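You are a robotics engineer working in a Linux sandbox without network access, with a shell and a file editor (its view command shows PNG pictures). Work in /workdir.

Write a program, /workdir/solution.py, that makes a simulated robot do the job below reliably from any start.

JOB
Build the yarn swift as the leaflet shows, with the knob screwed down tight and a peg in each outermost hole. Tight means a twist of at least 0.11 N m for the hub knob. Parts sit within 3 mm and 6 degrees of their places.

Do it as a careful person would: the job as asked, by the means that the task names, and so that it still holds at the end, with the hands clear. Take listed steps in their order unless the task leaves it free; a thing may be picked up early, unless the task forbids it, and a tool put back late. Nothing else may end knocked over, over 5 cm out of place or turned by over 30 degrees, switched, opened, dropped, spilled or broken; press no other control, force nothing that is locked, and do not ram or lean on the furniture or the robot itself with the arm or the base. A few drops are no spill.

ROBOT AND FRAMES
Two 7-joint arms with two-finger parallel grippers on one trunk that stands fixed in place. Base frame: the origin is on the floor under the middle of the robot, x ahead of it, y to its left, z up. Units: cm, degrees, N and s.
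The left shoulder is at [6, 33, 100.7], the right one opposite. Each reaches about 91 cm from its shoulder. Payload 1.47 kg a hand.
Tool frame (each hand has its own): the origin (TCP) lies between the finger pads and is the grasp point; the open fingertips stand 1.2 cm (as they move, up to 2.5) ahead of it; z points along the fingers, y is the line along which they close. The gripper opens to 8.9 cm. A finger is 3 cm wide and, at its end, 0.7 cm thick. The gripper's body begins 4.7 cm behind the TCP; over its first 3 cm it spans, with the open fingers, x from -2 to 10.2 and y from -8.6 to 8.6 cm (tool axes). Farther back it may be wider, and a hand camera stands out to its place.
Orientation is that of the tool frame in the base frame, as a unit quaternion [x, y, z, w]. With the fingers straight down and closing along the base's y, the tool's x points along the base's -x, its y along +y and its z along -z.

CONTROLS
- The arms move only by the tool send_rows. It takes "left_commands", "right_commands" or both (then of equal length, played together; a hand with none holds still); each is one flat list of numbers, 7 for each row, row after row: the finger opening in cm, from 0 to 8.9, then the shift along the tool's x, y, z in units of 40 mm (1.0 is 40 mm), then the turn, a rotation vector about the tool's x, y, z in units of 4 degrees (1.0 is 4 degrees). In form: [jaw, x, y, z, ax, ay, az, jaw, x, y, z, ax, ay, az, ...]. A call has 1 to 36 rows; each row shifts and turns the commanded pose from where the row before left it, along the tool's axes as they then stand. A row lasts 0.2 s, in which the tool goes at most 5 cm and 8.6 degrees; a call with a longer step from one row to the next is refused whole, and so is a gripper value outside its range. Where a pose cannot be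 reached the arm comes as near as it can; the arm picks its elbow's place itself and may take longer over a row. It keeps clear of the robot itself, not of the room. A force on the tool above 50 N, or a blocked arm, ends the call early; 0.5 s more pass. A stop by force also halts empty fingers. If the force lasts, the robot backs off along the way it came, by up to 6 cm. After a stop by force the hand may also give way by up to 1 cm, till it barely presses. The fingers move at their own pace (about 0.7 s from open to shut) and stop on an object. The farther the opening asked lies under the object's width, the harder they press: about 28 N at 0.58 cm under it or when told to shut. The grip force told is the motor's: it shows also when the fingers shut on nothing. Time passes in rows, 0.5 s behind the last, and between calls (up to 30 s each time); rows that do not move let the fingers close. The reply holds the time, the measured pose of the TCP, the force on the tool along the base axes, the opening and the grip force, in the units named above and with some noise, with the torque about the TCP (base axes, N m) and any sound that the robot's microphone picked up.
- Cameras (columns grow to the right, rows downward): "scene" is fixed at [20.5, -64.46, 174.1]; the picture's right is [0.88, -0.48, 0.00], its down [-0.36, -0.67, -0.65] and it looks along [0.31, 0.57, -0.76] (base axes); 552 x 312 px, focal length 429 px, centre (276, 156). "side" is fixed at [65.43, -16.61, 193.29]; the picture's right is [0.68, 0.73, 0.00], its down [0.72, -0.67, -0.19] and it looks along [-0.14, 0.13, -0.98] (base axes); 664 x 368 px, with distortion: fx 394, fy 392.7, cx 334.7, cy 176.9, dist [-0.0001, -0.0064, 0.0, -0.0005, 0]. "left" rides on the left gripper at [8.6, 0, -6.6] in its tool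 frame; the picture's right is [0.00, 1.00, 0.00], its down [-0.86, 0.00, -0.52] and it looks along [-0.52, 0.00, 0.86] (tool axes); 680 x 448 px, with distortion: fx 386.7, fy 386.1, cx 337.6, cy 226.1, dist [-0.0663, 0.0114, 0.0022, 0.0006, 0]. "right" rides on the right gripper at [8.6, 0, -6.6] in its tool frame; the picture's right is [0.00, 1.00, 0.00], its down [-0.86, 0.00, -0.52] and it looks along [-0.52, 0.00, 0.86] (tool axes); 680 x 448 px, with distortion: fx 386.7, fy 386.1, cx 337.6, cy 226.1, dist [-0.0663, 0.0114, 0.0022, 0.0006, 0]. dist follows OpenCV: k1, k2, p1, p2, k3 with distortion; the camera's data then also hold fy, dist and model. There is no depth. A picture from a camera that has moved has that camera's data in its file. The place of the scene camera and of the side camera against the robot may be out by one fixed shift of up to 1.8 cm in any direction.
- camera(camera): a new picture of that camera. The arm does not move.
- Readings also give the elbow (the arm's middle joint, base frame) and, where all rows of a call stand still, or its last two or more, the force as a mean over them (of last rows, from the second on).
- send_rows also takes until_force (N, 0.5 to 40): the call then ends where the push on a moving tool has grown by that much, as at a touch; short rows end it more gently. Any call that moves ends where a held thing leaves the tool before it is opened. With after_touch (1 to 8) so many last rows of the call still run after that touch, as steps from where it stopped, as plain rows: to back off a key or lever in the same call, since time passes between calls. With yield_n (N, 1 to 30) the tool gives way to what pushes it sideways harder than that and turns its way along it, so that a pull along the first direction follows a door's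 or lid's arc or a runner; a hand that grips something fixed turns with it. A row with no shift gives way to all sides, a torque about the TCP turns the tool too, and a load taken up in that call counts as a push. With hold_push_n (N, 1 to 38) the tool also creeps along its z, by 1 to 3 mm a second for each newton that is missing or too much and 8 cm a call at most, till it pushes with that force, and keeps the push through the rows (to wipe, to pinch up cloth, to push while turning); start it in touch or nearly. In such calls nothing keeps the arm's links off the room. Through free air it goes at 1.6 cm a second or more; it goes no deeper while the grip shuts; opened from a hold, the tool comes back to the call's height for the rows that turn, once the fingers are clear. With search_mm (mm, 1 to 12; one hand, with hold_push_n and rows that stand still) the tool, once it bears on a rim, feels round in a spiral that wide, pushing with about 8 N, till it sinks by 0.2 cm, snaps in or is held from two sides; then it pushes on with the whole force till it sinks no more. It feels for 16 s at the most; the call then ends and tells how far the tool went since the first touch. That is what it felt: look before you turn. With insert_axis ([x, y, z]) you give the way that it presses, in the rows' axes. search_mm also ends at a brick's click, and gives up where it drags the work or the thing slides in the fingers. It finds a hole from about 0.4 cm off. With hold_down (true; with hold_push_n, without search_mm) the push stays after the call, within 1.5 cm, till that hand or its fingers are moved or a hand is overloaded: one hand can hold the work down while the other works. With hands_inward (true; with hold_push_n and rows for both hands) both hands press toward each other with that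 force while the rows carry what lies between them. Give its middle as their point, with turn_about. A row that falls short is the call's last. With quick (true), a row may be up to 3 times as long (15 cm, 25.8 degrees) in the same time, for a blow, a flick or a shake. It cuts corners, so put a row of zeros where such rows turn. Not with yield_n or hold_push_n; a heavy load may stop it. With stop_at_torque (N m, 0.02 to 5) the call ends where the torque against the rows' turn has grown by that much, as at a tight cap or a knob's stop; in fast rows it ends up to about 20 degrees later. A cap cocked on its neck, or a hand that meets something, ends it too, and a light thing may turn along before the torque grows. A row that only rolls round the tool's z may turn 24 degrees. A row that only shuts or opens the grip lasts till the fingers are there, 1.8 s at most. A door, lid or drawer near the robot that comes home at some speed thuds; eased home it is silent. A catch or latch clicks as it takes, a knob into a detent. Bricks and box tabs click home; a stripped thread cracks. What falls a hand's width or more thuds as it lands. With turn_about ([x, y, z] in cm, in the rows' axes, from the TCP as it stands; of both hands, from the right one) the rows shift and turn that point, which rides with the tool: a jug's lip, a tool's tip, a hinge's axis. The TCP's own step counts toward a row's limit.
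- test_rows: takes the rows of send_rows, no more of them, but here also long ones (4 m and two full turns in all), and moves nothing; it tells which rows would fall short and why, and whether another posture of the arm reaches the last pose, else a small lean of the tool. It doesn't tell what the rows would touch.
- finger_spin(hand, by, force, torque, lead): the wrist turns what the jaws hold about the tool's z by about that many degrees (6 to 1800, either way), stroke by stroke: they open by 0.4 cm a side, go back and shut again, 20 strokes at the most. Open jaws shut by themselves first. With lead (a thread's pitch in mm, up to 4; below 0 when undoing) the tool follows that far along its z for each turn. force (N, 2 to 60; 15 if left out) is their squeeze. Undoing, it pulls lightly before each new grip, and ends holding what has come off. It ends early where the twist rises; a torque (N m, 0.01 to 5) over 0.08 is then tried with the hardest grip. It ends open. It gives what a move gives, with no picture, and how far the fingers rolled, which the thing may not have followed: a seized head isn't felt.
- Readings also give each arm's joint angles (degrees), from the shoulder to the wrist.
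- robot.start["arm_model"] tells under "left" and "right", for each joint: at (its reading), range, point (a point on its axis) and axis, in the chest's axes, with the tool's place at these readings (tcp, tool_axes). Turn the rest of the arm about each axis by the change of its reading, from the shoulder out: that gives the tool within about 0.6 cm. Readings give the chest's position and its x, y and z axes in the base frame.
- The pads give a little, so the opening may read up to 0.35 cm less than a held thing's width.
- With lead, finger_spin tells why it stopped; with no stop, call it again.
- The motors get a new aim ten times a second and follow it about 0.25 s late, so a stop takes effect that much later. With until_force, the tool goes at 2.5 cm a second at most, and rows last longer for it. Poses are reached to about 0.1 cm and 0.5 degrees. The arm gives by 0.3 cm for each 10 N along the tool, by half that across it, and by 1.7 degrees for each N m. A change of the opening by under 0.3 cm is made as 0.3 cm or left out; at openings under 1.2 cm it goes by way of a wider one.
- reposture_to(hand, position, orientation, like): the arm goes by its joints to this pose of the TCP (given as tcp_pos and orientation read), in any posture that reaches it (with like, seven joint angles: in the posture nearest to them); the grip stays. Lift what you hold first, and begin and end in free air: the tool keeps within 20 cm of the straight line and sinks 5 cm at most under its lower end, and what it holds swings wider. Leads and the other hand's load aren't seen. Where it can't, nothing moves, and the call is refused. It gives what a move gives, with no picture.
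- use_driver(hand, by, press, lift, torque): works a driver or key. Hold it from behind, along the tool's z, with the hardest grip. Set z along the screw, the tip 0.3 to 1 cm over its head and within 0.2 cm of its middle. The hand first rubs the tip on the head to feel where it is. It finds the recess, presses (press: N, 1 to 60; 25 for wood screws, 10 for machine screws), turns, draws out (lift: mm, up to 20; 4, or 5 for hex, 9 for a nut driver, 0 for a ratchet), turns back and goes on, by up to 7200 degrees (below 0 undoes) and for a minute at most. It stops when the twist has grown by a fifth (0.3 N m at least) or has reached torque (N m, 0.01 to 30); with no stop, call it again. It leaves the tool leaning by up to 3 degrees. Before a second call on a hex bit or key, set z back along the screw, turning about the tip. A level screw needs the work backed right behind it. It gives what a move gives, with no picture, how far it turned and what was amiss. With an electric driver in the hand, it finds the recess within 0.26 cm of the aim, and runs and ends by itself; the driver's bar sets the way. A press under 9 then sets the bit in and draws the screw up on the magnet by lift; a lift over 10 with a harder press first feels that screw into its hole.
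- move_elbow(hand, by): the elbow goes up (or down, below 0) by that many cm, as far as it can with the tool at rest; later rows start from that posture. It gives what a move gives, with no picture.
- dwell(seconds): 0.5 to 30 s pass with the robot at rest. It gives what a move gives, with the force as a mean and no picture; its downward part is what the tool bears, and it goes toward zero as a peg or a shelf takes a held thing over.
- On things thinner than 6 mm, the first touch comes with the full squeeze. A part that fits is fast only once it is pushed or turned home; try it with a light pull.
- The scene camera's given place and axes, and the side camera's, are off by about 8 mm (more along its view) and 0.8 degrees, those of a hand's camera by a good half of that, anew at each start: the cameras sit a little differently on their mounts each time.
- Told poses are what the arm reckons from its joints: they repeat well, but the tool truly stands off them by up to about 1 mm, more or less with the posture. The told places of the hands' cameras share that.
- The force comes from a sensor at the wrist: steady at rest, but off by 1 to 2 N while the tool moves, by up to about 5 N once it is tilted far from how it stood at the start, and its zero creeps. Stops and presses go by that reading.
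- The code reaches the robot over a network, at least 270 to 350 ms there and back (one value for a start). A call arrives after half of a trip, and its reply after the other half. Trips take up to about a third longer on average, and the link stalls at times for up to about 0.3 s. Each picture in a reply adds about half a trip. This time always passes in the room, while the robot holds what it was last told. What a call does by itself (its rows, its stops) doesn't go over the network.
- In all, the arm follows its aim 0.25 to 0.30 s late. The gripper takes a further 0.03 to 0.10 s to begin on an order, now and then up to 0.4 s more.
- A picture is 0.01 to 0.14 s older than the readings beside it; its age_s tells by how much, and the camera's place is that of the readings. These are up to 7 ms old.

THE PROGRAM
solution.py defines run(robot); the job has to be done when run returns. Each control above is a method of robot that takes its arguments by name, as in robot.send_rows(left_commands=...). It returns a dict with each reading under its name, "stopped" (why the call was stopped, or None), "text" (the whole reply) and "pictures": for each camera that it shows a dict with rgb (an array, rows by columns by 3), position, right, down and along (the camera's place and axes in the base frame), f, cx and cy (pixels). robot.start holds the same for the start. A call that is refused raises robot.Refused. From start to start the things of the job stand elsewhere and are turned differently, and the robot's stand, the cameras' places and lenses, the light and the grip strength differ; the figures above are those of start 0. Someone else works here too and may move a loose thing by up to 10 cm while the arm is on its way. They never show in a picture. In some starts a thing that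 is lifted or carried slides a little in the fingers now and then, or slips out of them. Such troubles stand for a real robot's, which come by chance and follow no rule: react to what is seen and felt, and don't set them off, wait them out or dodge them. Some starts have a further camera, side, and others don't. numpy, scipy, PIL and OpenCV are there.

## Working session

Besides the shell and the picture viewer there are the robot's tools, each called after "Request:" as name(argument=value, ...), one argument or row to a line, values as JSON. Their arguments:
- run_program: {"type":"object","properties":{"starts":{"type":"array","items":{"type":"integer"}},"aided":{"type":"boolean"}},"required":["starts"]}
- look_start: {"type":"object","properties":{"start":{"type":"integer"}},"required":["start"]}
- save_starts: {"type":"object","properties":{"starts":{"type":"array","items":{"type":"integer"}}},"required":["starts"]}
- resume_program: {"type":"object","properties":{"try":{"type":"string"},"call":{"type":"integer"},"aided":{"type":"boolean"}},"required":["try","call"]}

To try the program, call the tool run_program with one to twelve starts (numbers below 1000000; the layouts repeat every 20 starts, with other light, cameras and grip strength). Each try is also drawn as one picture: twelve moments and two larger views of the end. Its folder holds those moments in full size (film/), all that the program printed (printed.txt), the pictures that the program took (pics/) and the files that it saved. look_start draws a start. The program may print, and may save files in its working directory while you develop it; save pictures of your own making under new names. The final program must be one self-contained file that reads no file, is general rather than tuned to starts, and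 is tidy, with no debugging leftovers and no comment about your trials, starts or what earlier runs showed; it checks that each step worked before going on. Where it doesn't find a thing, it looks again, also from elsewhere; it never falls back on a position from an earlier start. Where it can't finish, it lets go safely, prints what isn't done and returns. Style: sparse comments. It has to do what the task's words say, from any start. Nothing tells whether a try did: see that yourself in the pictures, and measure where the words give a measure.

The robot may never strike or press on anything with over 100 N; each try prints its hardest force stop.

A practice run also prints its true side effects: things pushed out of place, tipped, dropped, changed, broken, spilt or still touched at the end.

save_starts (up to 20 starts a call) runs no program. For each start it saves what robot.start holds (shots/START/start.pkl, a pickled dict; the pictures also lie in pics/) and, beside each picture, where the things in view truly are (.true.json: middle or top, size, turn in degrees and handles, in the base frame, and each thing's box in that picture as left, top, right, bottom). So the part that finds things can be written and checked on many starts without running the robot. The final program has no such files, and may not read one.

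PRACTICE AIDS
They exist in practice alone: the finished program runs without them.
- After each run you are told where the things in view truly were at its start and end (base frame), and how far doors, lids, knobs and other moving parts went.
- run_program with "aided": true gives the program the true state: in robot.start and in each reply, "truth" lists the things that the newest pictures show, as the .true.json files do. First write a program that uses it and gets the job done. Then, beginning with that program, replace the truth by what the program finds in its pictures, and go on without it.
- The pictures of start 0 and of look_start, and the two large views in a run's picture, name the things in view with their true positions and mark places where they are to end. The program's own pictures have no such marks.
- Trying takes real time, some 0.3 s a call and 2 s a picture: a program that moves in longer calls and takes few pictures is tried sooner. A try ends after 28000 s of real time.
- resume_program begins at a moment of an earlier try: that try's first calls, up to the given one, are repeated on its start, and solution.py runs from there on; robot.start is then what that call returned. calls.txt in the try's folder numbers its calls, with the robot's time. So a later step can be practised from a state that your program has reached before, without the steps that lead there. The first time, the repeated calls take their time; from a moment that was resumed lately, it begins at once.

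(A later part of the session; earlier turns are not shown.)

```bash
cd /workdir; wc -l dev/see.py dev/act.py; cat dev/act.py
```

```text
  369 dev/see.py
  920 dev/act.py
 1289 total


# Moving

DOWN = pose(turn=(180, 0, 0))


def fingertips(opening):
    """How far the fingertips stand ahead of the tool's origin."""
    return np.sqrt(5.5 ** 2 - (opening / 2 - 0.9) ** 2) - 3.0


def over(x, y, z, heading, pitch=0):
    """Tool pointing down with its camera toward the heading; pitch swings the fingers that way."""
    return upright(x, y, z, heading) @ DOWN @ pose(turn=(0, pitch, 0))


def room_for_hand(T, width, opening, points):
    """Least distance of the fingers and the gripper's body, coming down to the pose T, from these tops."""
    x, y, z = apply(inv(T), points).T
    y, tip = abs(y), fingertips(width)

    def distance(x_mid, x_half, y_low, y_high, z_low):
        d = np.stack([abs(x - x_mid) - x_half, np.maximum(y_low - y, y - y_high), (z - z_low) * 2])
        return (norm(np.maximum(d, 0), axis=0) + np.minimum(d.max(axis=0), 0)).min()

    return min(distance(0, 1.6, width / 2, opening / 2 + 1.6, tip), distance(0, 2, width / 2, opening / 2 + 4.2, -1.8),
               distance(4.1, 6.1, -9, 8.6, -4.7))


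class Hand:
    def __init__(self, robot, side):
        self.robot, self.side, self.sign = robot, side, 1 if side == 'left' else -1
        self.shoulder = np.add(robot.start['chest position'], robot.start['arm_model'][side]['point'][0])
        self.state = robot.start
        self.jaw = 8.9
        told = inv(self.reading()) @ camera_of(robot.start['pictures'][side])
        self.lens_place = CAMERA @ pose((0, 0, (told[2, 3] - CAMERA[2, 3]) / CAMERA[2, 2]))
        self.mount = np.eye(4)
        self.sag, self.lean = np.zeros(3), np.eye(3)
        self.part = self.held = self.source = None
        self.parked = False

    def read(self, name):
        return self.state[f'{self.side}_{name}']

    def reading(self):
        return pose(self.read('tcp_pos'), Rotation.from_quat(self.read('orientation')).as_matrix())

    def pose(self):
        T = self.reading()
        return pose(T[:3, 3] + self.sag, self.lean @ T[:3, :3])

    def look(self):
        """Takes a picture. Its camera data tell the tool's pose better than the plain readings do."""
        view = View(self.robot.camera(camera=self.side)['pictures'][self.side], self.lens_place, self.mount)
        T = self.reading()
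        self.sag, self.lean = view.tool[:3, 3] - T[:3, 3], view.tool[:3, :3] @ T[:3, :3].T
        return view

    def roll(self, T):
        """About the angle of the last wrist joint at this pose."""
        return wrap(bearing(T[:, 1]) + 90 - bearing(T[:3, 3] - self.shoulder))

    def spare(self, T):
        """Reach to spare at this pose, outward and inward; below zero it is out of reach."""
        out = T[:3, 3] - self.shoulder
        flange = out - 24.7 * T[:3, 2]
        across = flange - (flange @ T[:3, 2]) * T[:3, 2]
        return min(63 - norm(flange - 7.6 * across / norm(across)), norm(out[:2]) - 24)

    def rows(self, start, end, roll, pace):
        turn = start[:3, :3].T @ end[:3, :3]
        axis = np.cross((0, 0, 1), turn[:, 2])
        swing = axis / (norm(axis) + 1e-9) * tilt_of(turn)
        twist = heading_of(pose(turn=-swing)[:3, :3] @ turn)
        sweep = wrap(bearing(end[:3, 3] - self.shoulder) - bearing(start[:3, 3] - self.shoulder))
        twist += 360 * round((roll - self.roll(end) - sweep - twist) / 360)
        shift = end[:3, 3] - start[:3, 3]
        n = int(max(norm(shift) / pace, np.hypot(norm(swing), twist) / 8)) + 1
        way = [pose(start[:3, 3] + s * shift) @ pose(turn=start[:3, :3]) @ pose(turn=s * swing) @ pose(turn=(0, 0, s * twist))
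               for s in np.linspace(0, 1, n + 1)]
        steps = [inv(a) @ b for a, b in zip(way, way[1:])]
        return [[self.jaw, *step[:3, 3] / 4, *rotvec(step) / 4] for step in steps]

    def send(self, rows, **stops):
        """Plays the rows; tells whether they were cut short."""
        self.parked = False
        for i in range(0, len(rows), 36):
            flat = [float(v) for row in rows[i:i + 36] for v in row]
            self.state = self.robot.send_rows(**{self.side + '_commands': flat}, **stops)
            if self.state['stopped']:
                return True
        return False

    def as_read(self, T):
        return pose(T[:3, 3] - self.sag, self.lean.T @ T[:3, :3])

    def move(self, *targets, pace=4.0, rest=1, **stops):
        way = [self.reading()] + [self.as_read(T) for T in targets]
        roll, rows = self.sign * self.read('joint angles')[6], []
        for start, end in zip(way, way[1:]):
            rows += self.rows(start, end, roll, pace) + [[self.jaw] + [0] * 6] * rest
            roll = self.roll(end)
        stopped = self.send(rows, **stops)
        self.check_load()
        miss = inv(way[-1]) @ self.reading()
        if stopped or norm(miss[:3, 3]) > 1 or norm(rotvec(miss)) > 4:
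            raise Trouble(f"the {self.side} hand fell short of its pose ({self.state['stopped'] or 'out of reach'})")

    def rise(self, by, pace=2.0):
        start = self.reading()
        self.send(self.rows(start, raised(start, by), self.roll(start), pace) + [[self.jaw] + [0] * 6])
        self.check_load()

    def press(self, depth, force, pace):
        """Goes straight down till it is pushed back; returns the part of the way that is left."""
        start = self.reading()
        self.send(self.rows(start, raised(start, -depth), self.roll(start), pace), until_force=force)
        self.check_load()
        return depth - (start[2, 3] - self.reading()[2, 3])

    def feel_way_down(self, force):
        """Circles on the rim that the held part bears on till it sinks; returns how far it went down."""
        start = self.reading()[2, 3]
        self.send([[self.jaw] + [0] * 6] * 6, hold_push_n=force, search_mm=2)
        self.check_load()
        return start - self.reading()[2, 3]

    def fingers(self, opening):
        self.jaw = opening
        self.send([[opening] + [0] * 6])
        return self.read('opening')

    def let_go(self, opening):
        self.part = self.held = None
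        self.fingers(opening)

    def check_load(self):
        if self.part and self.read('opening') < self.part.width / 2:
            name, self.part, self.held = self.part.name, None, None
            raise Trouble(f'the {name} slipped out of the fingers')

    def wound_up(self):
        """Row by row the elbow drifts round, till the joints that roll the links come near their stops."""
        return max(abs(angle) for angle in self.read('joint angles')[:6:2]) > 120

    def reposture(self, T):
        """Goes to the pose T by the joints, in the posture nearest to the plain one with the elbow up."""
        self.parked = False
        like = [-self.sign * bearing(T[:3, 3] - self.shoulder), 0, 0, 100, 0, 80, self.sign * self.roll(T)]
        self.state = self.robot.reposture_to(hand=self.side, position=T[:3, 3].tolist(), like=[float(a) for a in like],
                                             orientation=Rotation.from_matrix(T[:3, :3]).as_quat().tolist())


# The job

BOARD_HALF = np.array([19, 44])
POST_TOP = 8.3
SEATS = {SPACER: 2.6, WASHER: 4.8, LOWER: 5.2, UPPER: 5.2, KNOB: 7.15}
RESTS = {WASHER: (0, 0.8), PEG: (0.1,)}
ARM_GRIP_OFFSET = 3.6
PEG_RADIUS = 15.5
PIN_LENGTH = 1.5
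TWISTS = (0.16, 0.16, 0.16, 0.16, 0.14, 0.125)
HEADINGS = np.arange(0, 360, 5.0)
HIGH = 32
TRIES = 7
Grip = namedtuple('Grip', 'merit tool pose')


class Job:
    def __init__(self, robot):
        self.robot = robot
        self.hands = [Hand(robot, 'left'), Hand(robot, 'right')]
        self.board = upright(48, 7, 75)
        self.mat_seen = np.zeros(GRID.shape[:2], bool)
        self.loose = {part: [] for part in (FOOT, SPACER, WASHER, LOWER, UPPER, KNOB, PEG)}
        self.built = set()
        self.hub = self.rack = None
        self.cross = 0
        self.pegged = set()
        self.tight = False
        self.troubles = 0

    @property
    def floor(self):
        return self.board[2, 3]

    def other(self, hand):
        return self.hands[1 - self.hands.index(hand)]

    def holds(self, part):
        return any(hand.part is part for hand in self.hands)

    # What stands where

    def on_board(self, points):
        """How far inside the board's edge the points lie."""
        return (BOARD_HALF - abs(np.asarray(points)[..., :2] - self.board[:2, 3])).min(axis=-1)

    def within_bounds(self, points):
        return (self.on_board(points) > -12) & (points[:, 0] < self.board[0, 3] + BOARD_HALF[0] + 4)

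    def seat(self, part, heading=0):
        return upright(*self.hub[:2, 3], self.hub[2, 3] + SEATS[part], heading)

    def peg_seat(self, heading):
        return self.seat(UPPER, heading) @ pose((PEG_RADIUS, 0, UPPER.height - PIN_LENGTH))

    def free_spokes(self):
        return [k for k in range(0, 4, 1 if UPPER in self.built else 2) if k not in self.pegged]

    def assembly(self, turn=0):
        cross = self.cross + turn
        things = [(part, self.seat(part, cross + 90 * (part is UPPER))) for part in self.built]
        things += [(PEG, self.peg_seat(cross + 90 * k)) for k in self.pegged]
        return things + ([(FOOT, self.hub)] if self.hub is not None else [])

    def obstacles(self, but=None, turn=0):
        things = [(part, T) for part, poses in self.loose.items() for T in poses if T is not but] + self.assembly(turn)
        points = [apply(T, part.cloud) for part, T in things]
        points += [apply(T, [(0, 0, POST_TOP)]) for part, T in things if part is FOOT]
        leaflet = [(BOARD_HALF[0] + 1.5 + 0.45 * h, y, h - 1) for h in (2, 6, 9, 14, 20, 26) for y in range(-44, 45, 2)]
        return np.vstack(points + [apply(self.board, leaflet)])

    def clutter(self, view, part, T):
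        """Low wooden things, such as racks, that the picture shows on the board round a part."""
        pixels = np.argwhere(ndimage.binary_erosion(view.masks['wood'], iterations=2))[::5, ::-1]
        pixels = pixels[part.gap(inv(T) @ view.camera, view.rays(pixels)) * view.f > 4]
        points = view.on_plane(pixels, self.floor + 0.8)
        return points[(self.on_board(points) > 1) & (norm(points - T[:3, 3], axis=1) < 9)] + (0, 0, 0.8)

    def note_board(self, views):
        for view in views:
            self.mat_seen |= view.plan('mat', self.floor) > 0.5
        cover = ndimage.uniform_filter(self.mat_seen.astype(float), (2 * BOARD_HALF / CELL).astype(int), mode='constant')
        self.board[:2, 3] = GRID[cover > 0.995 * cover.max()].mean(axis=0)

    def find(self, part, count, views):
        """Poses of up to so many loose parts of a kind; those that stand come first."""
        poses = []
        for finder in (View.find, View.find_fallen) if part in (SPACER, KNOB, PEG) else (View.find,):
            fits = [fit for view in views for fit in finder(view, part, self.floor, self.within_bounds)]
            for fit in sorted(fits, key=lambda fit: -fit.support):
                if len(poses) < count and all(apart(fit.pose, T) > 2.5 for T in poses):
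                    poses.append(fit.pose)
            if len(poses) == count:
                break
            for view, T in product(views, poses):
                view.ignore(part, T)
        return sorted(poses, key=lambda T: (not stands(T), apart(T, self.board)))

    def survey(self):
        """Looks the board over from above, and from other places while parts are missing."""
        self.loose.update({part: [] for part in self.built})
        wanted = {part: 4 - len(self.pegged) if part is PEG else 1 for part in self.loose
                  if part not in self.built and (part is not FOOT or self.hub is None)}
        for dx, dy in np.roll([(0, 0), (5, 9), (-6, -9), (6, -5)], -self.troubles, axis=0):
            views = []
            for hand, offsets in zip(self.hands, ((28, 4), (-8, -28))):
                for y in offsets:
                    self.go(hand, self.in_reach(hand, over(*apply(self.board, (dx - 1, dy + y, 36)), 0, 26)))
                    views.append(hand.look())
            self.note_board(views)
            for view, (part, T) in product(views, self.assembly()):
                view.ignore(part, T)
            self.loose.update({part: self.find(part, count, views) for part, count in wanted.items()})
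            wanted = {part: count for part, count in wanted.items() if len(self.loose[part]) < count}
            if not wanted:
                return

    def where(self, part):
        if not self.loose[part]:
            raise Trouble(f'the {part.name} has not been found')
        return self.loose[part][0]

    # Getting about

    def in_reach(self, hand, T):
        toward = np.r_[hand.shoulder[:2] - T[:2, 3], 0]
        while hand.spare(T) < 1 and norm(hand.shoulder[:2] - T[:2, 3]) > 30:
            T = pose(toward / norm(toward)) @ T
        return T

    def rest_pose(self, hand):
        return over(38, 66 * hand.sign, self.floor + HIGH, 20 * hand.sign)

    def park(self, hand):
        if not hand.parked:
            self.unwind(hand, self.rest_pose(hand))
            hand.parked = True

    def hop(self, hand, target):
        """Up, across and down, with the fingers and what they hold clear of all that lies on the way."""
        start, points = hand.pose(), self.obstacles()
        line = np.linspace(start[:2, 3], target[:2, 3], 30)
        off = norm(points[:, None, :2] - line, axis=2).min(axis=1)
        hanging = [(14, -4.7), (hand.jaw / 2 + 5, 2.5)]
        if hand.part:
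            body = apply(hand.held, np.vstack([hand.part.cloud, (0, 0, 0)]))
            hanging.append((norm(body[:, :2], axis=1).max() + 2.5, body[:, 2].max()))
        level = max(points[off < radius, 2].max(initial=self.floor + 1.6) + down + 1.3 for radius, down in hanging)
        up, above = (raised(T, max(0, level - T[2, 3])) for T in (start, target))
        way = [T for T, end in ((up, start), (above, target)) if T[2, 3] > end[2, 3]]
        hand.move(*way, target, pace=3.0 if hand.part else 4.5)

    def unwind(self, hand, target):
        """Goes to a pose high over the board and by the joints, which brings the arm back to its plain posture."""
        hand.rise(max(0.5, self.floor + HIGH - hand.pose()[2, 3]), pace=3)
        if hand.pose()[2, 3] > self.floor + 20:
            with suppress(self.robot.Refused):
                hand.reposture(self.in_reach(hand, raised(target, max(0, self.floor + HIGH - target[2, 3]))))
        self.hop(hand, target)

    def travel(self, hand, target):
        if hand.spare(target) < -2:
            raise Trouble(f'the {hand.side} hand cannot reach so far')
        if hand.pose()[:3, 2] @ target[:3, 2] > 0.6:
            self.hop(hand, target)
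        else:
            self.unwind(hand, target)

    def go(self, hand, target):
        if not self.other(hand).part:
            self.park(self.other(hand))
        if hand.wound_up():
            self.park(hand)
        self.travel(hand, target)

    def withdraw(self):
        """Sets down what is held and brings both hands up and aside."""
< truncated lines 337-605 >
...n_reach(hand, T))
            views.append(hand.look())
            foot = self.refit(views[-1], FOOT, 1.8)
        floor = self.touch_foot(hand, ahead + roll)[2, 3]
        hand.rise(8)

        def scatter(x):
            places = [apply(view.told @ pose(x[:3], x[3:6]), p) for view, p in zip(views, seen)]
            return np.ravel(places - np.r_[x[6:], floor])

        for _ in range(2):
            seen = [(inv(view.camera) @ view.fit(FOOT, foot, (2, 2, 2, 0.05, 0.05, 0.05), 1.5).pose)[:3, 3] for view in views]
            x, miss = solve(scatter, [0.3, 0.3, 0.8] + [0.5] * 3 + [999] * 2, 0.04 ** -2)
            foot = upright(*x[6:], floor)
            for view in views:
                view.camera = view.told @ pose(x[:3], x[3:6])
        if miss.std() > 0.12:
            raise Trouble('the foot moved while it was measured')
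        hand.mount, self.loose[FOOT], self.board[2, 3] = pose(x[:3], x[3:6]), [foot], floor

    # Looking at the work

    def see_hub(self, view, elsewhere=()):
        places = [self.hub[:2, 3], *elsewhere]
        fits = [view.fit(FOOT, upright(*xy, self.floor), (1, 1, 0.07, 0.05, 0.05, 0.05)) for xy in places]
        fit = max(fits, key=lambda fit: fit.support)
        if fit.support < 0.15:
            raise Trouble('the foot is not where it was')
        self.hub = upright(*fit.pose[:3, 3])

    def see_cross(self, view, span):
        self.cross = view.spoke(self.hub, self.seat(LOWER)[2, 3] + LOWER.height, self.cross, span)

    def see_arm(self, view, quarter):
        """The pose of the arm that points so many quarter turns from the cross's heading."""
        fit = view.fit(SPOKE, self.seat(UPPER, self.cross + 90 * quarter), (0.15, 0.15, 0.1, 1.5, 2, 3))
        if len(fit.holes) < 2:
            raise Trouble('the arms on the hub are not seen well')
        self.cross = heading_of(fit.pose) - 90 * quarter
        return fit.pose

    def overview(self):
        """Looks straight down on the hub; notes where it stands, how the cross is turned and which holes have pegs."""
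        hand = self.hand_at_work()
        hand.jaw = 8.9
        for _ in range(3):
            hub, ahead = self.hub, bearing(self.hub[:3, 3] - hand.shoulder)
            heading = ahead + wrap(4 * (self.cross - ahead)) / 4
            self.go(hand, self.in_reach(hand, upright(*hub[:3, 3], heading) @ over(-4, 0, 36, 0, 31)))
            view = hand.look()
            self.see_hub(view, view.spots('brown', self.floor + 1.6, 6.3, 7.3, (1, -0.7), 0.25)[:3])
            if LOWER in self.built:
                self.see_cross(view, 90)
            if apart(hub, self.hub) < 2 and (LOWER not in self.built or abs(wrap(4 * (self.cross - heading))) < 60):
                break
        collar = 0.7 * ring(np.arange(0, 360, 30)) + (0, 0, 2.6)
        self.pegged = {k for k in range(4) if self.tight
                       and view.shows('pink', apply(self.peg_seat(self.cross + 90 * k), collar)).mean() > 0.5}
        return view

    def sits(self, view, part, seat, tolerance):
        fit = view.fit(part, seat, (0.1, 0.1, 0.5, 1.5, 1.5, 3))
        seen = len(fit.holes) >= 3 if part.half else fit.support > 0.35
        return seen and norm(fit.pose[:3, 3] - seat[:3, 3]) < tolerance

    def over_hub(self):
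        """Brings an open hand over the post and returns it with what it sees there."""
        hand = self.hand_at_work()
        hand.jaw = max(hand.jaw, 4.2)
        self.go(hand, over(*self.hub[:2, 3], self.floor + 16.5, self.facing(hand, self.hub)))
        view = hand.look()
        self.see_hub(view)
        return hand, view

    def is_on(self, part):
        """Checks afresh whether a part is at its seat."""
        self.built.discard(part)
        if part.half:
            view = self.overview()
            if part is LOWER:
                self.see_cross(view, 90)
            quarters = (0,) if part is LOWER else (0, 1)
            on = all(self.sits(view, SPOKE, self.seat(part, self.cross + 90 * k), 0.45) for k in quarters)
        elif part is SPACER:
            # It does not show against the foot, so the fingers feel for it.
            hand, top = self.over_hub()[0], self.seat(WASHER)[2, 3]
            on = abs(self.feel_top(hand, top + 0.6) - top) < 0.4
            hand.rise(7)
        else:
            on = self.sits(self.over_hub()[1], part, self.seat(part), 1.3 if part is KNOB and not self.tight else 0.45)
        if on:
            self.built.add(part)
        return on

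    # Putting on

    def align(self, hand, aim, gap, tolerance):
        """Brings the held part to `gap` over the pose that aim(view) gives, looking and correcting in turn."""
        for look in range(10):
            view = hand.look()
            self.in_hand(hand, view)
            target = raised(aim(view), gap)
            miss = inv(target) @ view.tool @ hand.held
            if norm(miss[:2, 3]) < tolerance * (1 + look / 5) and abs(miss[2, 3]) < 0.3 and norm(rotvec(miss)) < 1.2 + look / 8:
                return gap + miss[2, 3]
            tool = target @ inv(hand.held)
            hand.move(raised(tool, 0.4), tool, pace=1.0, rest=0)
        raise Trouble(f'the {hand.part.name} could not be lined up')

    def cross_headings(self):
        """Headings for the first arm that keep both arms off the knob and the pegs, and the first off the second."""
        def room(heading):
            first, second = (apply(self.seat(LOWER, heading + a), LOWER.cloud) for a in (0, 90))
            both = np.vstack([first, second])
            return min([6] + [bonus + norm(arms[:, None, :2] - apply(T, part.cloud)[:, :2], axis=2).min()
                              for arms, part, bonus in ((both, KNOB, 0), (both, PEG, 2), (first, UPPER, 0))
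                              for T in self.loose[part]])

        rooms = np.array([room(a) for a in HEADINGS])
        return HEADINGS[rooms > rooms.max() - 0.5]

    def put_on_post(self, part):
        """Takes a part and lowers it over the post, to its seat or, the knob, to the thread; returns the hand."""
        hand = self.pick(part)
        headings = self.cross_headings() if part is LOWER else self.cross + np.array([90, 270]) if part is UPPER else HEADINGS
        heading = self.facing(hand, self.hub, headings)
        depth = POST_TOP - SEATS[part]
        way_in, slack = {KNOB: (0.6, 0.3), WASHER: (depth, 1.3)}.get(part, (depth, 0.6))

        def aim(view):
            nonlocal heading
            self.see_hub(view)
            if part is UPPER:
                self.see_cross(view, 20)
                self.see_arm(view, 0)
                heading = self.cross + 90 + 180 * round((heading - self.cross - 90) / 180)
            return raised(self.seat(part, heading), depth)

        self.travel(hand, raised(self.seat(part, heading), depth + 2) @ inv(hand.held))
        for _ in range(3):
            left = hand.press(self.align(hand, aim, 0.6, 0.06) + way_in, 4, 0.15)
            if slack < left and (left < depth - 0.7 or part is KNOB):
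                left -= hand.feel_way_down(4)
            if left < slack or part is KNOB:
                if part is LOWER:
                    self.cross = heading
                return hand
            hand.rise(self.floor + POST_TOP + 1 - (hand.pose() @ hand.held)[2, 3], pace=1.0)
        raise Trouble(f'the {part.name} does not go onto the post')

    def fit_part(self, part):
        hand = self.put_on_post(part)
        hand.let_go(part.width + 1.2)
        hand.rise(6)

    def spin(self, hand, twist):
        """Screws the knob on by some turns; tells whether the twist was reached."""
        hand.part = hand.held = None
        hand.state = self.robot.finger_spin(hand=hand.side, by=900, lead=1.0, torque=twist)
        hand.jaw, stop = KNOB.width + 1.5, hand.state['stopped']
        if stop and 'twist' not in stop:
            raise Trouble(f'screwing the knob down stopped: {stop}')
        return bool(stop)

    def fit_knob(self):
        self.tight = False
        if KNOB not in self.built:
            self.spin(self.put_on_post(KNOB), TWISTS[0])
        for twist in TWISTS:
            hand, _ = self.over_hub()
            hand.jaw = KNOB.width + 1.5
            grip = over(*self.seat(KNOB)[:3, 3] + (0, 0, 0.55 + fingertips(KNOB.width)), heading_of(hand.pose()))
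            hand.move(raised(grip, 4))
            if hand.press(4, 4, 0.3) > 0.3:
                raise Trouble('the fingers met something on the way to the knob')
            self.tight = self.spin(hand, twist)
            hand.rise(6)
            if self.tight:
                return

    # The pegs

    def hole_margin(self, hand, heading):
        T = self.peg_seat(heading)
        tool = over(*T[:2, 3], T[2, 3] + 14, 0)
        room = [apart(T, peg) - 4 for peg in self.loose[PEG] if stands(peg)]
        return min([hand.spare(tool) - 1, self.on_board(T[:2, 3]) - 4] + room)

    def may_swing(self, turn):
        """Whether the cross can turn so far without meeting a peg that stands in a rack."""
        near = [bearing((T - self.hub)[:, 3]) for T in self.loose[PEG] if stands(T) and apart(T, self.hub) < 19]
        return all(np.sign(turn) * (angle - self.cross) % (90 if UPPER in self.built else 180) > abs(turn) + 12 for angle in near)

    def swing(self, turn):
        """Turns the cross, with the open fingers astride an arm that has no peg yet."""
        def way(k, flip):
            angles = self.cross + 90 * k + np.linspace(0, turn, int(abs(turn) / 4) + 2)
            return [self.seat(UPPER, a) @ upright(10.5, 0, 0.8 + fingertips(4.2), flip) @ DOWN for a in angles]

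        def ease(option):
            hand, poses = option
            return min(min(hand.spare(T), (165 - abs(hand.roll(T))) / 5) for T in poses) - 2 * hand.parked

        ways = [way(k, flip) for k, flip in product(self.free_spokes(), (0, 180))]
        hand, poses = max(product(self.hands, ways), key=ease)
        hand.jaw = 4.2
        self.go(hand, raised(poses[0], 3))
        if hand.press(3, 3, 0.2) > 0.3:
            raise Trouble('the fingers met the arm they were to turn')
        hand.move(*poses[1:], rest=0)
        self.cross += turn - 2.5 * np.sign(turn)
        hand.rise(4)

    def fit_peg(self):
        if len(self.pegged) == 4:
            return self.straighten_pegs()
        if not self.pegged:
            self.overview()
        hand = self.pick(PEG)
        k = max(self.free_spokes(), key=lambda k: self.hole_margin(hand, self.cross + 90 * k))
        radial = self.cross + 90 * k
        heading = self.facing(hand, self.peg_seat(radial), radial + np.array([90, 270]))

        def aim(view):
            return upright(*apply(self.see_arm(view, k), (PEG_RADIUS, 0, UPPER.height)), heading)

        self.travel(hand, upright(*self.peg_seat(radial)[:3, 3] + (0, 0, PIN_LENGTH + 2), heading) @ inv(hand.held))
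        self.insert_peg(hand, aim)
        self.pegged.add(k)

    def insert_peg(self, hand, aim):
        """Lowers the held peg into the hole whose mouth aim(view) gives; lets go only once it is seen to be in."""
        for _ in range(4):
            left = hand.press(self.align(hand, aim, 0.8, 0.04) + PIN_LENGTH - 0.1, 2.5, 0.08)
            view = hand.look()
            self.in_hand(hand, view)
            if aim(view)[2, 3] - (view.tool @ hand.held)[2, 3] > 0.9:
                hand.let_go(PEG.width + 1.2)
                hand.rise(5, pace=1.5)
                return
            hand.rise(PIN_LENGTH + 1 - left, pace=0.5)
        raise Trouble('the peg does not go into its hole')

    def leaning_pegs(self, view):
        """The seats of the pegs that lean in their holes, each with the way it leans."""
        leaning = []
        for k in self.pegged:
            seat = self.peg_seat(self.cross + 90 * k)
            straight = view.fit(PEG, seat, (0.15, 0.15, 0.15, 1, 1, 0.1))
            fits = [view.fit(PEG, seat @ pose(turn=10 * axis), (0.15, 0.15, 0.3, 5, 5, 0.1))
                    for axis in ring(np.arange(0, 360, 60))]
            best = max(fits, key=lambda fit: fit.score)
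            if tilt_of(best.pose) > 5 and best.score > 1.15 * straight.score:
                leaning.append((seat, bearing(best.pose[:, 2])))
        return leaning

    def straighten_pegs(self):
        """Brings the fingers loosely round each leaning peg, so that it stands up and sinks home."""
        for seat, lean in self.leaning_pegs(self.overview()):
            hand = max(self.hands, key=lambda hand: self.hole_margin(hand, heading_of(seat)))
            hand.jaw = 8.9
            heading = self.facing(hand, seat, lean + np.array([90, 270]))
            grip = over(*apply(seat, (0, 0, PEG.grip - 1 + fingertips(PEG.width))), heading)
            self.go(hand, raised(grip, 5))
            if hand.press(5, 3, 0.3) > 0.3:
                raise Trouble('the fingers met something on the way to a leaning peg')
            for opening in (5, 3.5, PEG.width + 0.3, PEG.width + 1.5):
                hand.fingers(opening)
            hand.rise(6, pace=1.5)

    def has_pegs(self, count):
        view = self.overview()
        return len(self.pegged) >= count and (count < 4 or not self.leaning_pegs(view))

    # The whole

    def steps(self):
        """Each step's name, how it is done and how it is checked."""
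        return [
            ('stand the foot', self.stand_foot, lambda: self.hub is not None),
            *[(f'put on the {part.name}', partial(self.fit_part, part), partial(self.is_on, part))
              for part in (SPACER, WASHER, LOWER, UPPER)],
            ('screw down the knob', self.fit_knob, lambda: self.is_on(KNOB) and self.tight),
            *[(f'put in peg {n}', self.fit_peg, partial(self.has_pegs, n)) for n in (1, 2, 3, 4)]]

    def attempt(self, name, step, done):
        """Does a step till its check passes; after any trouble it first takes stock of everything."""
        for again in range(TRIES):
            try:
                if again or self.hub is None:
                    self.withdraw()
                    if self.hub is not None:
                        self.overview()
                    if done():
                        return True
                    self.survey()
                step()
                if done():
                    return True
                raise Trouble('the check failed')
            except (Trouble, self.robot.Refused) as why:
                print(f'Trying to {name}: {why}')
                self.troubles += 1
        return False

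    def build(self):
        steps = self.steps()
        while steps and self.attempt(*steps[0]):
            del steps[0]
        for _ in range(3):
            try:
                self.withdraw()
                break
            except (Trouble, self.robot.Refused) as why:
                print(f'Trying to withdraw: {why}')
        print('Not done: ' + ', '.join(name for name, _, _ in steps) if steps else 'The yarn swift is built.')


def run(robot):
    Job(robot).build()
```

```bash
cd /workdir; sed -n 335,606p dev/act.py
```

```text
                self.put_back(hand)
            elif not hand.parked:
                hand.fingers(min(hand.read('opening') + 1.2, 8.9))
                hand.rise(4)
            self.park(hand)

    def hand_at_work(self):
        return next((hand for hand in self.hands if not hand.parked), self.hands[self.troubles % 2])

    def facing(self, hand, T, headings=HEADINGS):
        """Of these headings the one nearest to the hand's present one that leaves the wrist room to turn."""
        now = hand.roll(hand.pose())
        rolls = np.array([hand.roll(over(*T[:3, 3], a)) for a in headings])
        return headings[np.argmin(abs(rolls - now) + 3 * np.maximum(abs(rolls) - 90, 0))]

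    # Picking up

    @staticmethod
    def opening_for(part):
        return max(part.width + 1.8, 3.5)

    def grips(self, part, T):
        """The ways of taking a part from above, as poses of the tool and of the part."""
        reach = fingertips(part.width)
        if not stands(T):
            x, y, z = apply(T, (0, 0, min(part.height / 2, 2.6)))
            return [(over(x, y, max(z - 0.8, self.floor + 0.15) + reach, bearing(T[:, 2]) + 180 * (part is PEG)), T)]
        tips = max(part.grip - 0.8 * (tilt_of(T) > 6), self.floor + 0.12 - T[2, 3])
        grip = pose((-ARM_GRIP_OFFSET * bool(part.half), 0, tips + reach)) @ DOWN
        poses = [T @ upright(0, 0, 0, a) for a in ((0, 180) if part.half else HEADINGS)]
        return [(turned @ grip, turned) for turned in poses]

    def best_grip(self, hand, part, clutter=(), turn=0):
        """The grip on the next part of a kind that leaves the hand most room and strains the arm least."""
        T = self.where(part)
        points = np.vstack([self.obstacles(T, turn), *clutter])
        points = points[norm(points[:, :2] - T[:2, 3], axis=1) < 22]
        now = hand.roll(hand.pose())

        def merit(tool):
            room = room_for_hand(tool, part.width, self.opening_for(part), points) if len(points) else 9
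            roll, spare = hand.roll(tool), min(hand.spare(tool), hand.spare(raised(tool, 9)))
            strain = 0.008 * max(abs(roll) - 110, 0) + 0.2 * max(abs(roll) - 155, 0) + 0.001 * abs(roll - now)
            return min(room, 1.5) - strain + min(spare, 0) + 0.03 * (min(spare, 14) - 7)

        return max((Grip(merit(tool), tool, turned) for tool, turned in self.grips(part, T)), key=lambda grip: grip.merit)

    def make_room(self, part):
        """Chooses the hand for the next part, and turns the cross if it is in the way or a peg's hole is out of reach."""
        def option(hand, turn):
            merit = self.best_grip(hand, part, turn=turn).merit
            if part is PEG:
                placer = hand if stands(self.where(PEG)) else self.other(hand)
                merit = min(merit, max(self.hole_margin(placer, self.cross + turn + 90 * k) for k in self.free_spokes()))
            return merit - (0.8 + 0.002 * abs(turn)) * bool(turn), turn, hand

        options = [option(hand, 0) for hand in self.hands]
        if LOWER in self.built and max(merit for merit, _, _ in options) < 0.5:
            options += [option(hand, turn) for hand, turn in product(self.hands, range(-180, 181, 15)) if self.may_swing(turn)]
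        _, turn, hand = max(options, key=lambda option: option[0])
        if turn:
            self.swing(turn)
            self.overview()
        return hand

    def refit(self, view, part, gate):
        """Updates the pose of the next loose part of a kind from a near view."""
        fit = view.fit_loose(part, self.where(part), gate, 4 if self.holds(part) else 0.1)
        if part in (SPACER, KNOB) and fit.support < 0.7:
            fit = view.fit_any_way(part, apply(fit.pose, part.middle)[:2], self.floor)
        if not (len(fit.holes) >= 3 and view.is_kind(part, fit.pose) if part.half else fit.support > 0.4):
            raise Trouble(f'the {part.name} is not where it was')
        T = fit.pose
        rest = min(self.floor + np.array(RESTS.get(part, [0])), key=lambda z: abs(T[2, 3] + 0.1 - z))
        if self.hub is not None and stands(T) and abs(T[2, 3] - rest) < 0.7:
            T = view.fit(part, upright(*T[:2, 3], rest, heading_of(T)), (1, 1, 0.02, 0.1, 0.1, 3), 0.6).pose
        self.loose[part][0] = T
        return T

    def hover(self, hand, part):
        """Brings the open hand over a loose part and returns the grip to take."""
        hand.jaw = self.opening_for(part)
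        grip = self.best_grip(hand, part)
        for look in range(5):
            far = part.half or part is FOOT or (look == 0 and part is not PEG)
            self.go(hand, raised(grip.tool, 9 if far else 5))
            view = hand.look()
            T = self.refit(view, part, 0.8 if look else 1.8)
            grip = self.best_grip(hand, part, () if part in (FOOT, PEG) else self.clutter(view, part, T))
            if look and apart(grip.tool, view.tool) < 0.3 and abs(wrap(heading_of(grip.tool) - heading_of(view.tool))) < 12:
                break
        return grip

    def grasp(self, hand, part):
        _, tool, T = self.hover(hand, part)
        if part is FOOT:
            T = self.touch_foot(hand, heading_of(tool))
            hand.rise(part.grip - part.height + fingertips(part.width) - fingertips(hand.jaw))
        else:
            hand.move(raised(tool, 3.5))
            if hand.press(hand.pose()[2, 3] - tool[2, 3], 5, 0.3) > 0.3:
                raise Trouble(f'the fingers met something on the way to the {part.name}')
        if T[2, 3] + part.height < self.floor + 0.7 and stands(T):
            # The fingers ride up over a flat part on the bare mat unless they start in touch with the mat.
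            hand.fingers(part.width + 0.6)
            hand.press(0.6, 2, 0.04)
        if not part.width - 0.55 < hand.fingers(0) < part.width + 0.3:
            hand.let_go(self.opening_for(part))
            raise Trouble(f'the fingers did not close on the {part.name}')
        del self.loose[part][0]
        x, _, z = apply(inv(hand.pose()), T[:3, 3])
        hand.part, hand.held, hand.source = part, pose((x, 0, z), tool[:3, :3].T @ T[:3, :3]), T

    def pick(self, part):
        """Lifts a part, sets it upright if it has fallen, and returns the hand that holds it."""
        for _ in range(4):
            hand = self.make_room(part)
            self.grasp(hand, part)
            if stands(hand.source):
                if part is PEG:
                    self.rack = hand.source
            elif part is PEG:
                hand = self.hand_over(hand)
            hand.rise(3, pace=1.0)
            if stands(hand.source):
                if part is not FOOT:
                    self.in_hand(hand, hand.look())
                return hand
            self.tumble(hand)
        raise Trouble(f'the {part.name} could not be stood up')

    def in_hand(self, hand, view):
        """Measures how the held part sits between the fingers."""
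        part = hand.part
        expected = view.tool @ hand.held
        if part is SPACER and apart(expected, hand.source) > 2:
            # Its outline is lost against the foot, but its hole tells whether it has moved.
            pixel = view.hole(expected, part.holes[0], 0.4)
            if pixel is None or norm(pixel - view.project(apply(expected, (0, 0, part.height)))) > 2:
                raise Trouble('the spacer slid in the fingers')
            return
        swing = 3 if part is PEG else 0.2
        firm = view.fit(part, expected, (0.3, 0.3, 0.04, swing, 0.3, 0.3), 0.5)
        slid = [view.fit(part, expected @ pose((x, 0, z)), (0.3, 0.3, 0.3, swing, 0.3, 0.3), 0.4)
                for x, z, _ in 0.4 * ring(np.arange(0, 360, 90))]
        tipped = view.fit(part, expected, (1, 0.3, 1, swing, 0.5 if part in (WASHER, KNOB) else 8, 0.3), 1.0)
        free = max(*slid, tipped, key=lambda fit: fit.score)
        fit = free if free.score > 1.15 * firm.score + 10 or free.holes and not firm.holes else firm
        if fit.score < 60 or part.holes and not fit.holes and fit is not firm:
            raise Trouble(f'the {part.name} is not seen in the fingers')
        hand.held = inv(view.tool) @ fit.pose

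    def put_back(self, hand):
        """Sets the held part down where it was taken from."""
        part, place = hand.part, hand.source
        if part is PEG and stands(place):
            return self.rack_peg(hand)
        self.travel(hand, raised(place, 2.5) @ inv(hand.held))
        hand.press(2.7, 3, 0.15)
        hand.let_go(self.opening_for(part))
        self.loose[part].insert(0, place)
        hand.rise(6)

    def rack_peg(self, hand):
        """Puts the held peg into the hole that was emptied last or, failing that, lays it on the mat."""
        if self.rack is not None:
            mouth = raised(self.rack, PIN_LENGTH)
            with suppress(Trouble, self.robot.Refused):
                self.travel(hand, raised(mouth, 1.6) @ inv(hand.held))
                view = hand.look()
                pixel = view.hole(mouth, (0, 0, 0.5), 0.6)
                if pixel is not None:
                    mouth[:3, 3] = view.on_plane([pixel], mouth[2, 3])[0]
                    self.insert_peg(hand, lambda view: mouth)
                    self.loose[PEG].insert(0, self.rack)
        if hand.part:
            self.tumble(hand)

    def hand_over(self, giver):
        """Turns a peg that was picked up lying upright in the air, and has the other hand take it by its head."""
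        taker, shown = self.other(giver), upright(38, 0, self.floor + HIGH - 3, 100 * giver.sign)
        self.unwind(giver, over(44, 20 * giver.sign, self.floor + HIGH, 0))
        self.travel(giver, shown @ inv(giver.held))
        self.loose[PEG].insert(0, giver.pose() @ giver.held)
        self.grasp(taker, PEG)
        giver.let_go(4.5)
        giver.move(giver.pose() @ pose((0, 0, -12)))
        self.park(giver)
        return taker

    def tumble(self, hand):
        """Lets a part down on a clear spot with the hand leaning; a short one then falls onto its underside."""
        part, points = hand.part, self.obstacles()
        cells = GRID[::15, ::15].reshape(-1, 2)
        cells = cells[self.on_board(cells) > 4 + part.height]

        def merit(xy):
            out = xy - hand.shoulder[:2]
            behind = xy - out / norm(out) * np.arange(0, 25, 3)[:, None]
            return min(norm(behind[:, None] - points[:, :2], axis=2).min(), 14) - 0.3 * max(abs(norm(out) - 55) - 6, 0)

        xy = max(cells, key=merit)
        self.travel(hand, over(*xy, self.floor + 6, bearing(xy - hand.shoulder[:2]), 60))
        hand.press(5, 2.5, 0.15)
        middle = apply(hand.pose() @ hand.held, part.middle)
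        hand.let_go(self.opening_for(part))
        self.loose[part].insert(0, upright(*middle[:2], self.floor))
        hand.rise(6)

    # The foot

    def site_margin(self, xy):
        """By how much a place for the foot leaves room for both hands and for the arms to swing."""
        margins = [self.on_board(xy) - 9]
        for hand in self.hands:
            d = norm(xy - hand.shoulder[:2], axis=1)
            margins += [(59 - d) / 2, d - 32]
        for part, room in ((PEG, 18.5), (SPACER, 9), (KNOB, 9.5), (WASHER, 10), (LOWER, 9), (UPPER, 12)):
            for T in self.loose[part]:
                margins.append(norm(xy[:, None] - apply(T, part.cloud)[:, :2], axis=2).min(axis=1) - room)
        return np.min(margins, axis=0)

    def best_site(self):
        here = self.where(FOOT)[:2, 3]
        cells = GRID[::5, ::5].reshape(-1, 2)
        sites = np.vstack([here, cells[self.on_board(cells) > 7]])
        worth = np.minimum(self.site_margin(sites), 2.5) - 0.02 * norm(sites - here, axis=1)
        worth[0] += 2
        return sites[worth.argmax()]

    def feel_top(self, hand, level):
        """Lowers the fingers astride the post, slowly from this level on; returns the height at which they rest."""
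        hand.jaw = self.opening_for(FOOT)
        fast = hand.pose()[2, 3] - fingertips(hand.jaw) - level
        if hand.press(fast, 2.5, 0.4) > 0.3 or not 0.1 < hand.press(5, 2.5, 0.12) < 4.8:
            raise Trouble('the top of the foot was not felt')
        return hand.pose()[2, 3] - fingertips(hand.read('opening'))

    def touch_foot(self, hand, heading):
        """The foot's pose, at the height felt by the fingers."""
        hand.jaw = self.opening_for(FOOT)
        hand.move(over(*self.where(FOOT)[:3, 3] + (0, 0, POST_TOP + 0.3 + fingertips(hand.jaw)), heading), pace=2.5)
        foot = self.refit(hand.look(), FOOT, 0.8)
        return upright(*foot[:2, 3], self.feel_top(hand, foot[2, 3] + FOOT.height + 2.5) - FOOT.height, heading)

    def stand_foot(self):
        """Leaves the foot where it is if there is room to build, or else carries it by its post to such a place."""
        site = self.best_site()
        if norm(site - self.where(FOOT)[:2, 3]) > 1.5:
            hand = self.pick(FOOT)
            hand.source = upright(*site, hand.source[2, 3], self.facing(hand, upright(*site, 0)))
            self.put_back(hand)
        for hand in self.hands[::-1]:
            self.calibrate(hand)
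        if norm(self.best_site() - self.where(FOOT)[:2, 3]) > 1.5:
            raise Trouble('there is no room to build where the foot stands now')
        self.hub = self.loose[FOOT].pop()

    def calibrate(self, hand):
        """Finds how the camera really sits on the hand, from views of the foot from all sides and a touch on its top."""
        foot, views = self.where(FOOT), []
        ahead = bearing(foot[:3, 3] - hand.shoulder)
        hand.jaw = 8.9
        for roll, height, side, pitch in ((120, 14, 0, 0), (60, 22, 0, 0), (0, 15, 6, 18), (0, 15, -6, -18),
                                          (-60, 22, 0, 0), (-120, 14, 0, 0)):
            T = over(*foot[:3, 3], ahead + roll, pitch) @ pose((0, side, -height))
            self.go(hand, self.in_reach(hand, T))
            views.append(hand.look())
            foot = self.refit(views[-1], FOOT, 1.8)
        floor = self.touch_foot(hand, ahead + roll)[2, 3]
        hand.rise(8)
```

```bash
cd /workdir; cat dev/mk.py; cat dev/lg.sh; cat dev/sum.sh; ls; ls runs | tail -50
```

```text
"""mk.py [final] [resume=runs/X/state_i.pkl] [until=n] [extra=file] [save=0]"""
import sys,pickle,zlib,base64
a=dict(x.split('=') if '=' in x else (x,1) for x in sys.argv[1:])
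s=open('/workdir/dev/see.py').read()+open('/workdir/dev/act.py').read()
if 'final' not in a:
    r='None'
    if 'resume' in a:
        b=open(a['resume'],'rb').read(); print('resume at call',pickle.loads(b)[1]); r='__import__("zlib").decompress(__import__("base64").b64decode(%r))'%base64.b64encode(zlib.compress(b))
    s+='\nRESUME = %s\nSTEP1 = %s\nSAVE = %s\n'%(r,a.get('until',99),a.get('save',1))+open('/workdir/dev/shim.py').read()
    if 'extra' in a: s+=open(a['extra']).read()
open('/workdir/solution.py','w').write(s); compile(s,'s','exec')
#!/bin/bash
# lg.sh run step [step_end] [pattern]: compact log of steps
f=$(ls -d /workdir/runs/$1* | head -1)/log.txt
awk -v a="$2" -v b="${3:-$2}" '/^=== step/{on=($3>=a && $3<=b)} on' $f | grep -E "${4:-.}" | sed -E 's/ +/ /g; s/\[ /[/g; s/send_r //; s/-0\.( |\])/0\1/g; s/ 0\. / 0 /g' | cut -c1-${W:-190}
#!/bin/bash
# sum.sh run: troubles, floor touches, changes of held parts
for d in /workdir/runs/$1*; do echo "== $(basename $d) floor $(grep 'touched floor' $d/log.txt | sed -E 's/.* ([0-9.]+) *\] hd.*/\1/' | tr '\n' ' ')"; 
python3 - $d/log.txt <<'PY'
import sys,re
ref=None;step='';n=''
for l in open(sys.argv[1]):
    if l.startswith('==='): step=l.split()[2]; ref=None
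    elif l.startswith('#') or l.startswith('  #'): n=l.split()[0]
    elif l.startswith('!!!'): print('  step',step,n,l.strip()[4:170]); ref=None
    elif 'HELD' in l:
        v=[float(x) for x in re.search(r'\[(.*)\]',l).group(1).split()]; t=float(l.split()[-1]); t=min(t,180-t)
        if ref and (max(abs(a-b) for a,b in zip(v,ref))>.33 or t>2.5): print('  step',step,n,'SLIDE',l.strip()[5:],'from',ref)
        elif t>2.5: print('  step',step,n,'TILT',l.strip()[5:])
        ref=v
PY
done
dev
old
pics
runs
shots
solution.py
start0
v
019_start10
019_start17
019_start19
020_start19
021_start1
021_start11
021_start6
022_start6
023_start6
024_start6
025_start11
026_start13
026_start2
026_start4
027_start13
028_start20
028_start21
028_start22
028_start23
028_start24
028_start25
028_start26
028_start27
028_start28
028_start29
028_start30
028_start31
029_start24
029_start32
029_start33
029_start34
029_start35
029_start36
029_start37
029_start38
029_start39
030_start36
031_start36
032_start40
032_start41
032_start42
032_start43
032_start44
032_start45
032_start46
032_start47
032_start48
032_start49
032_start56
032_start58
```

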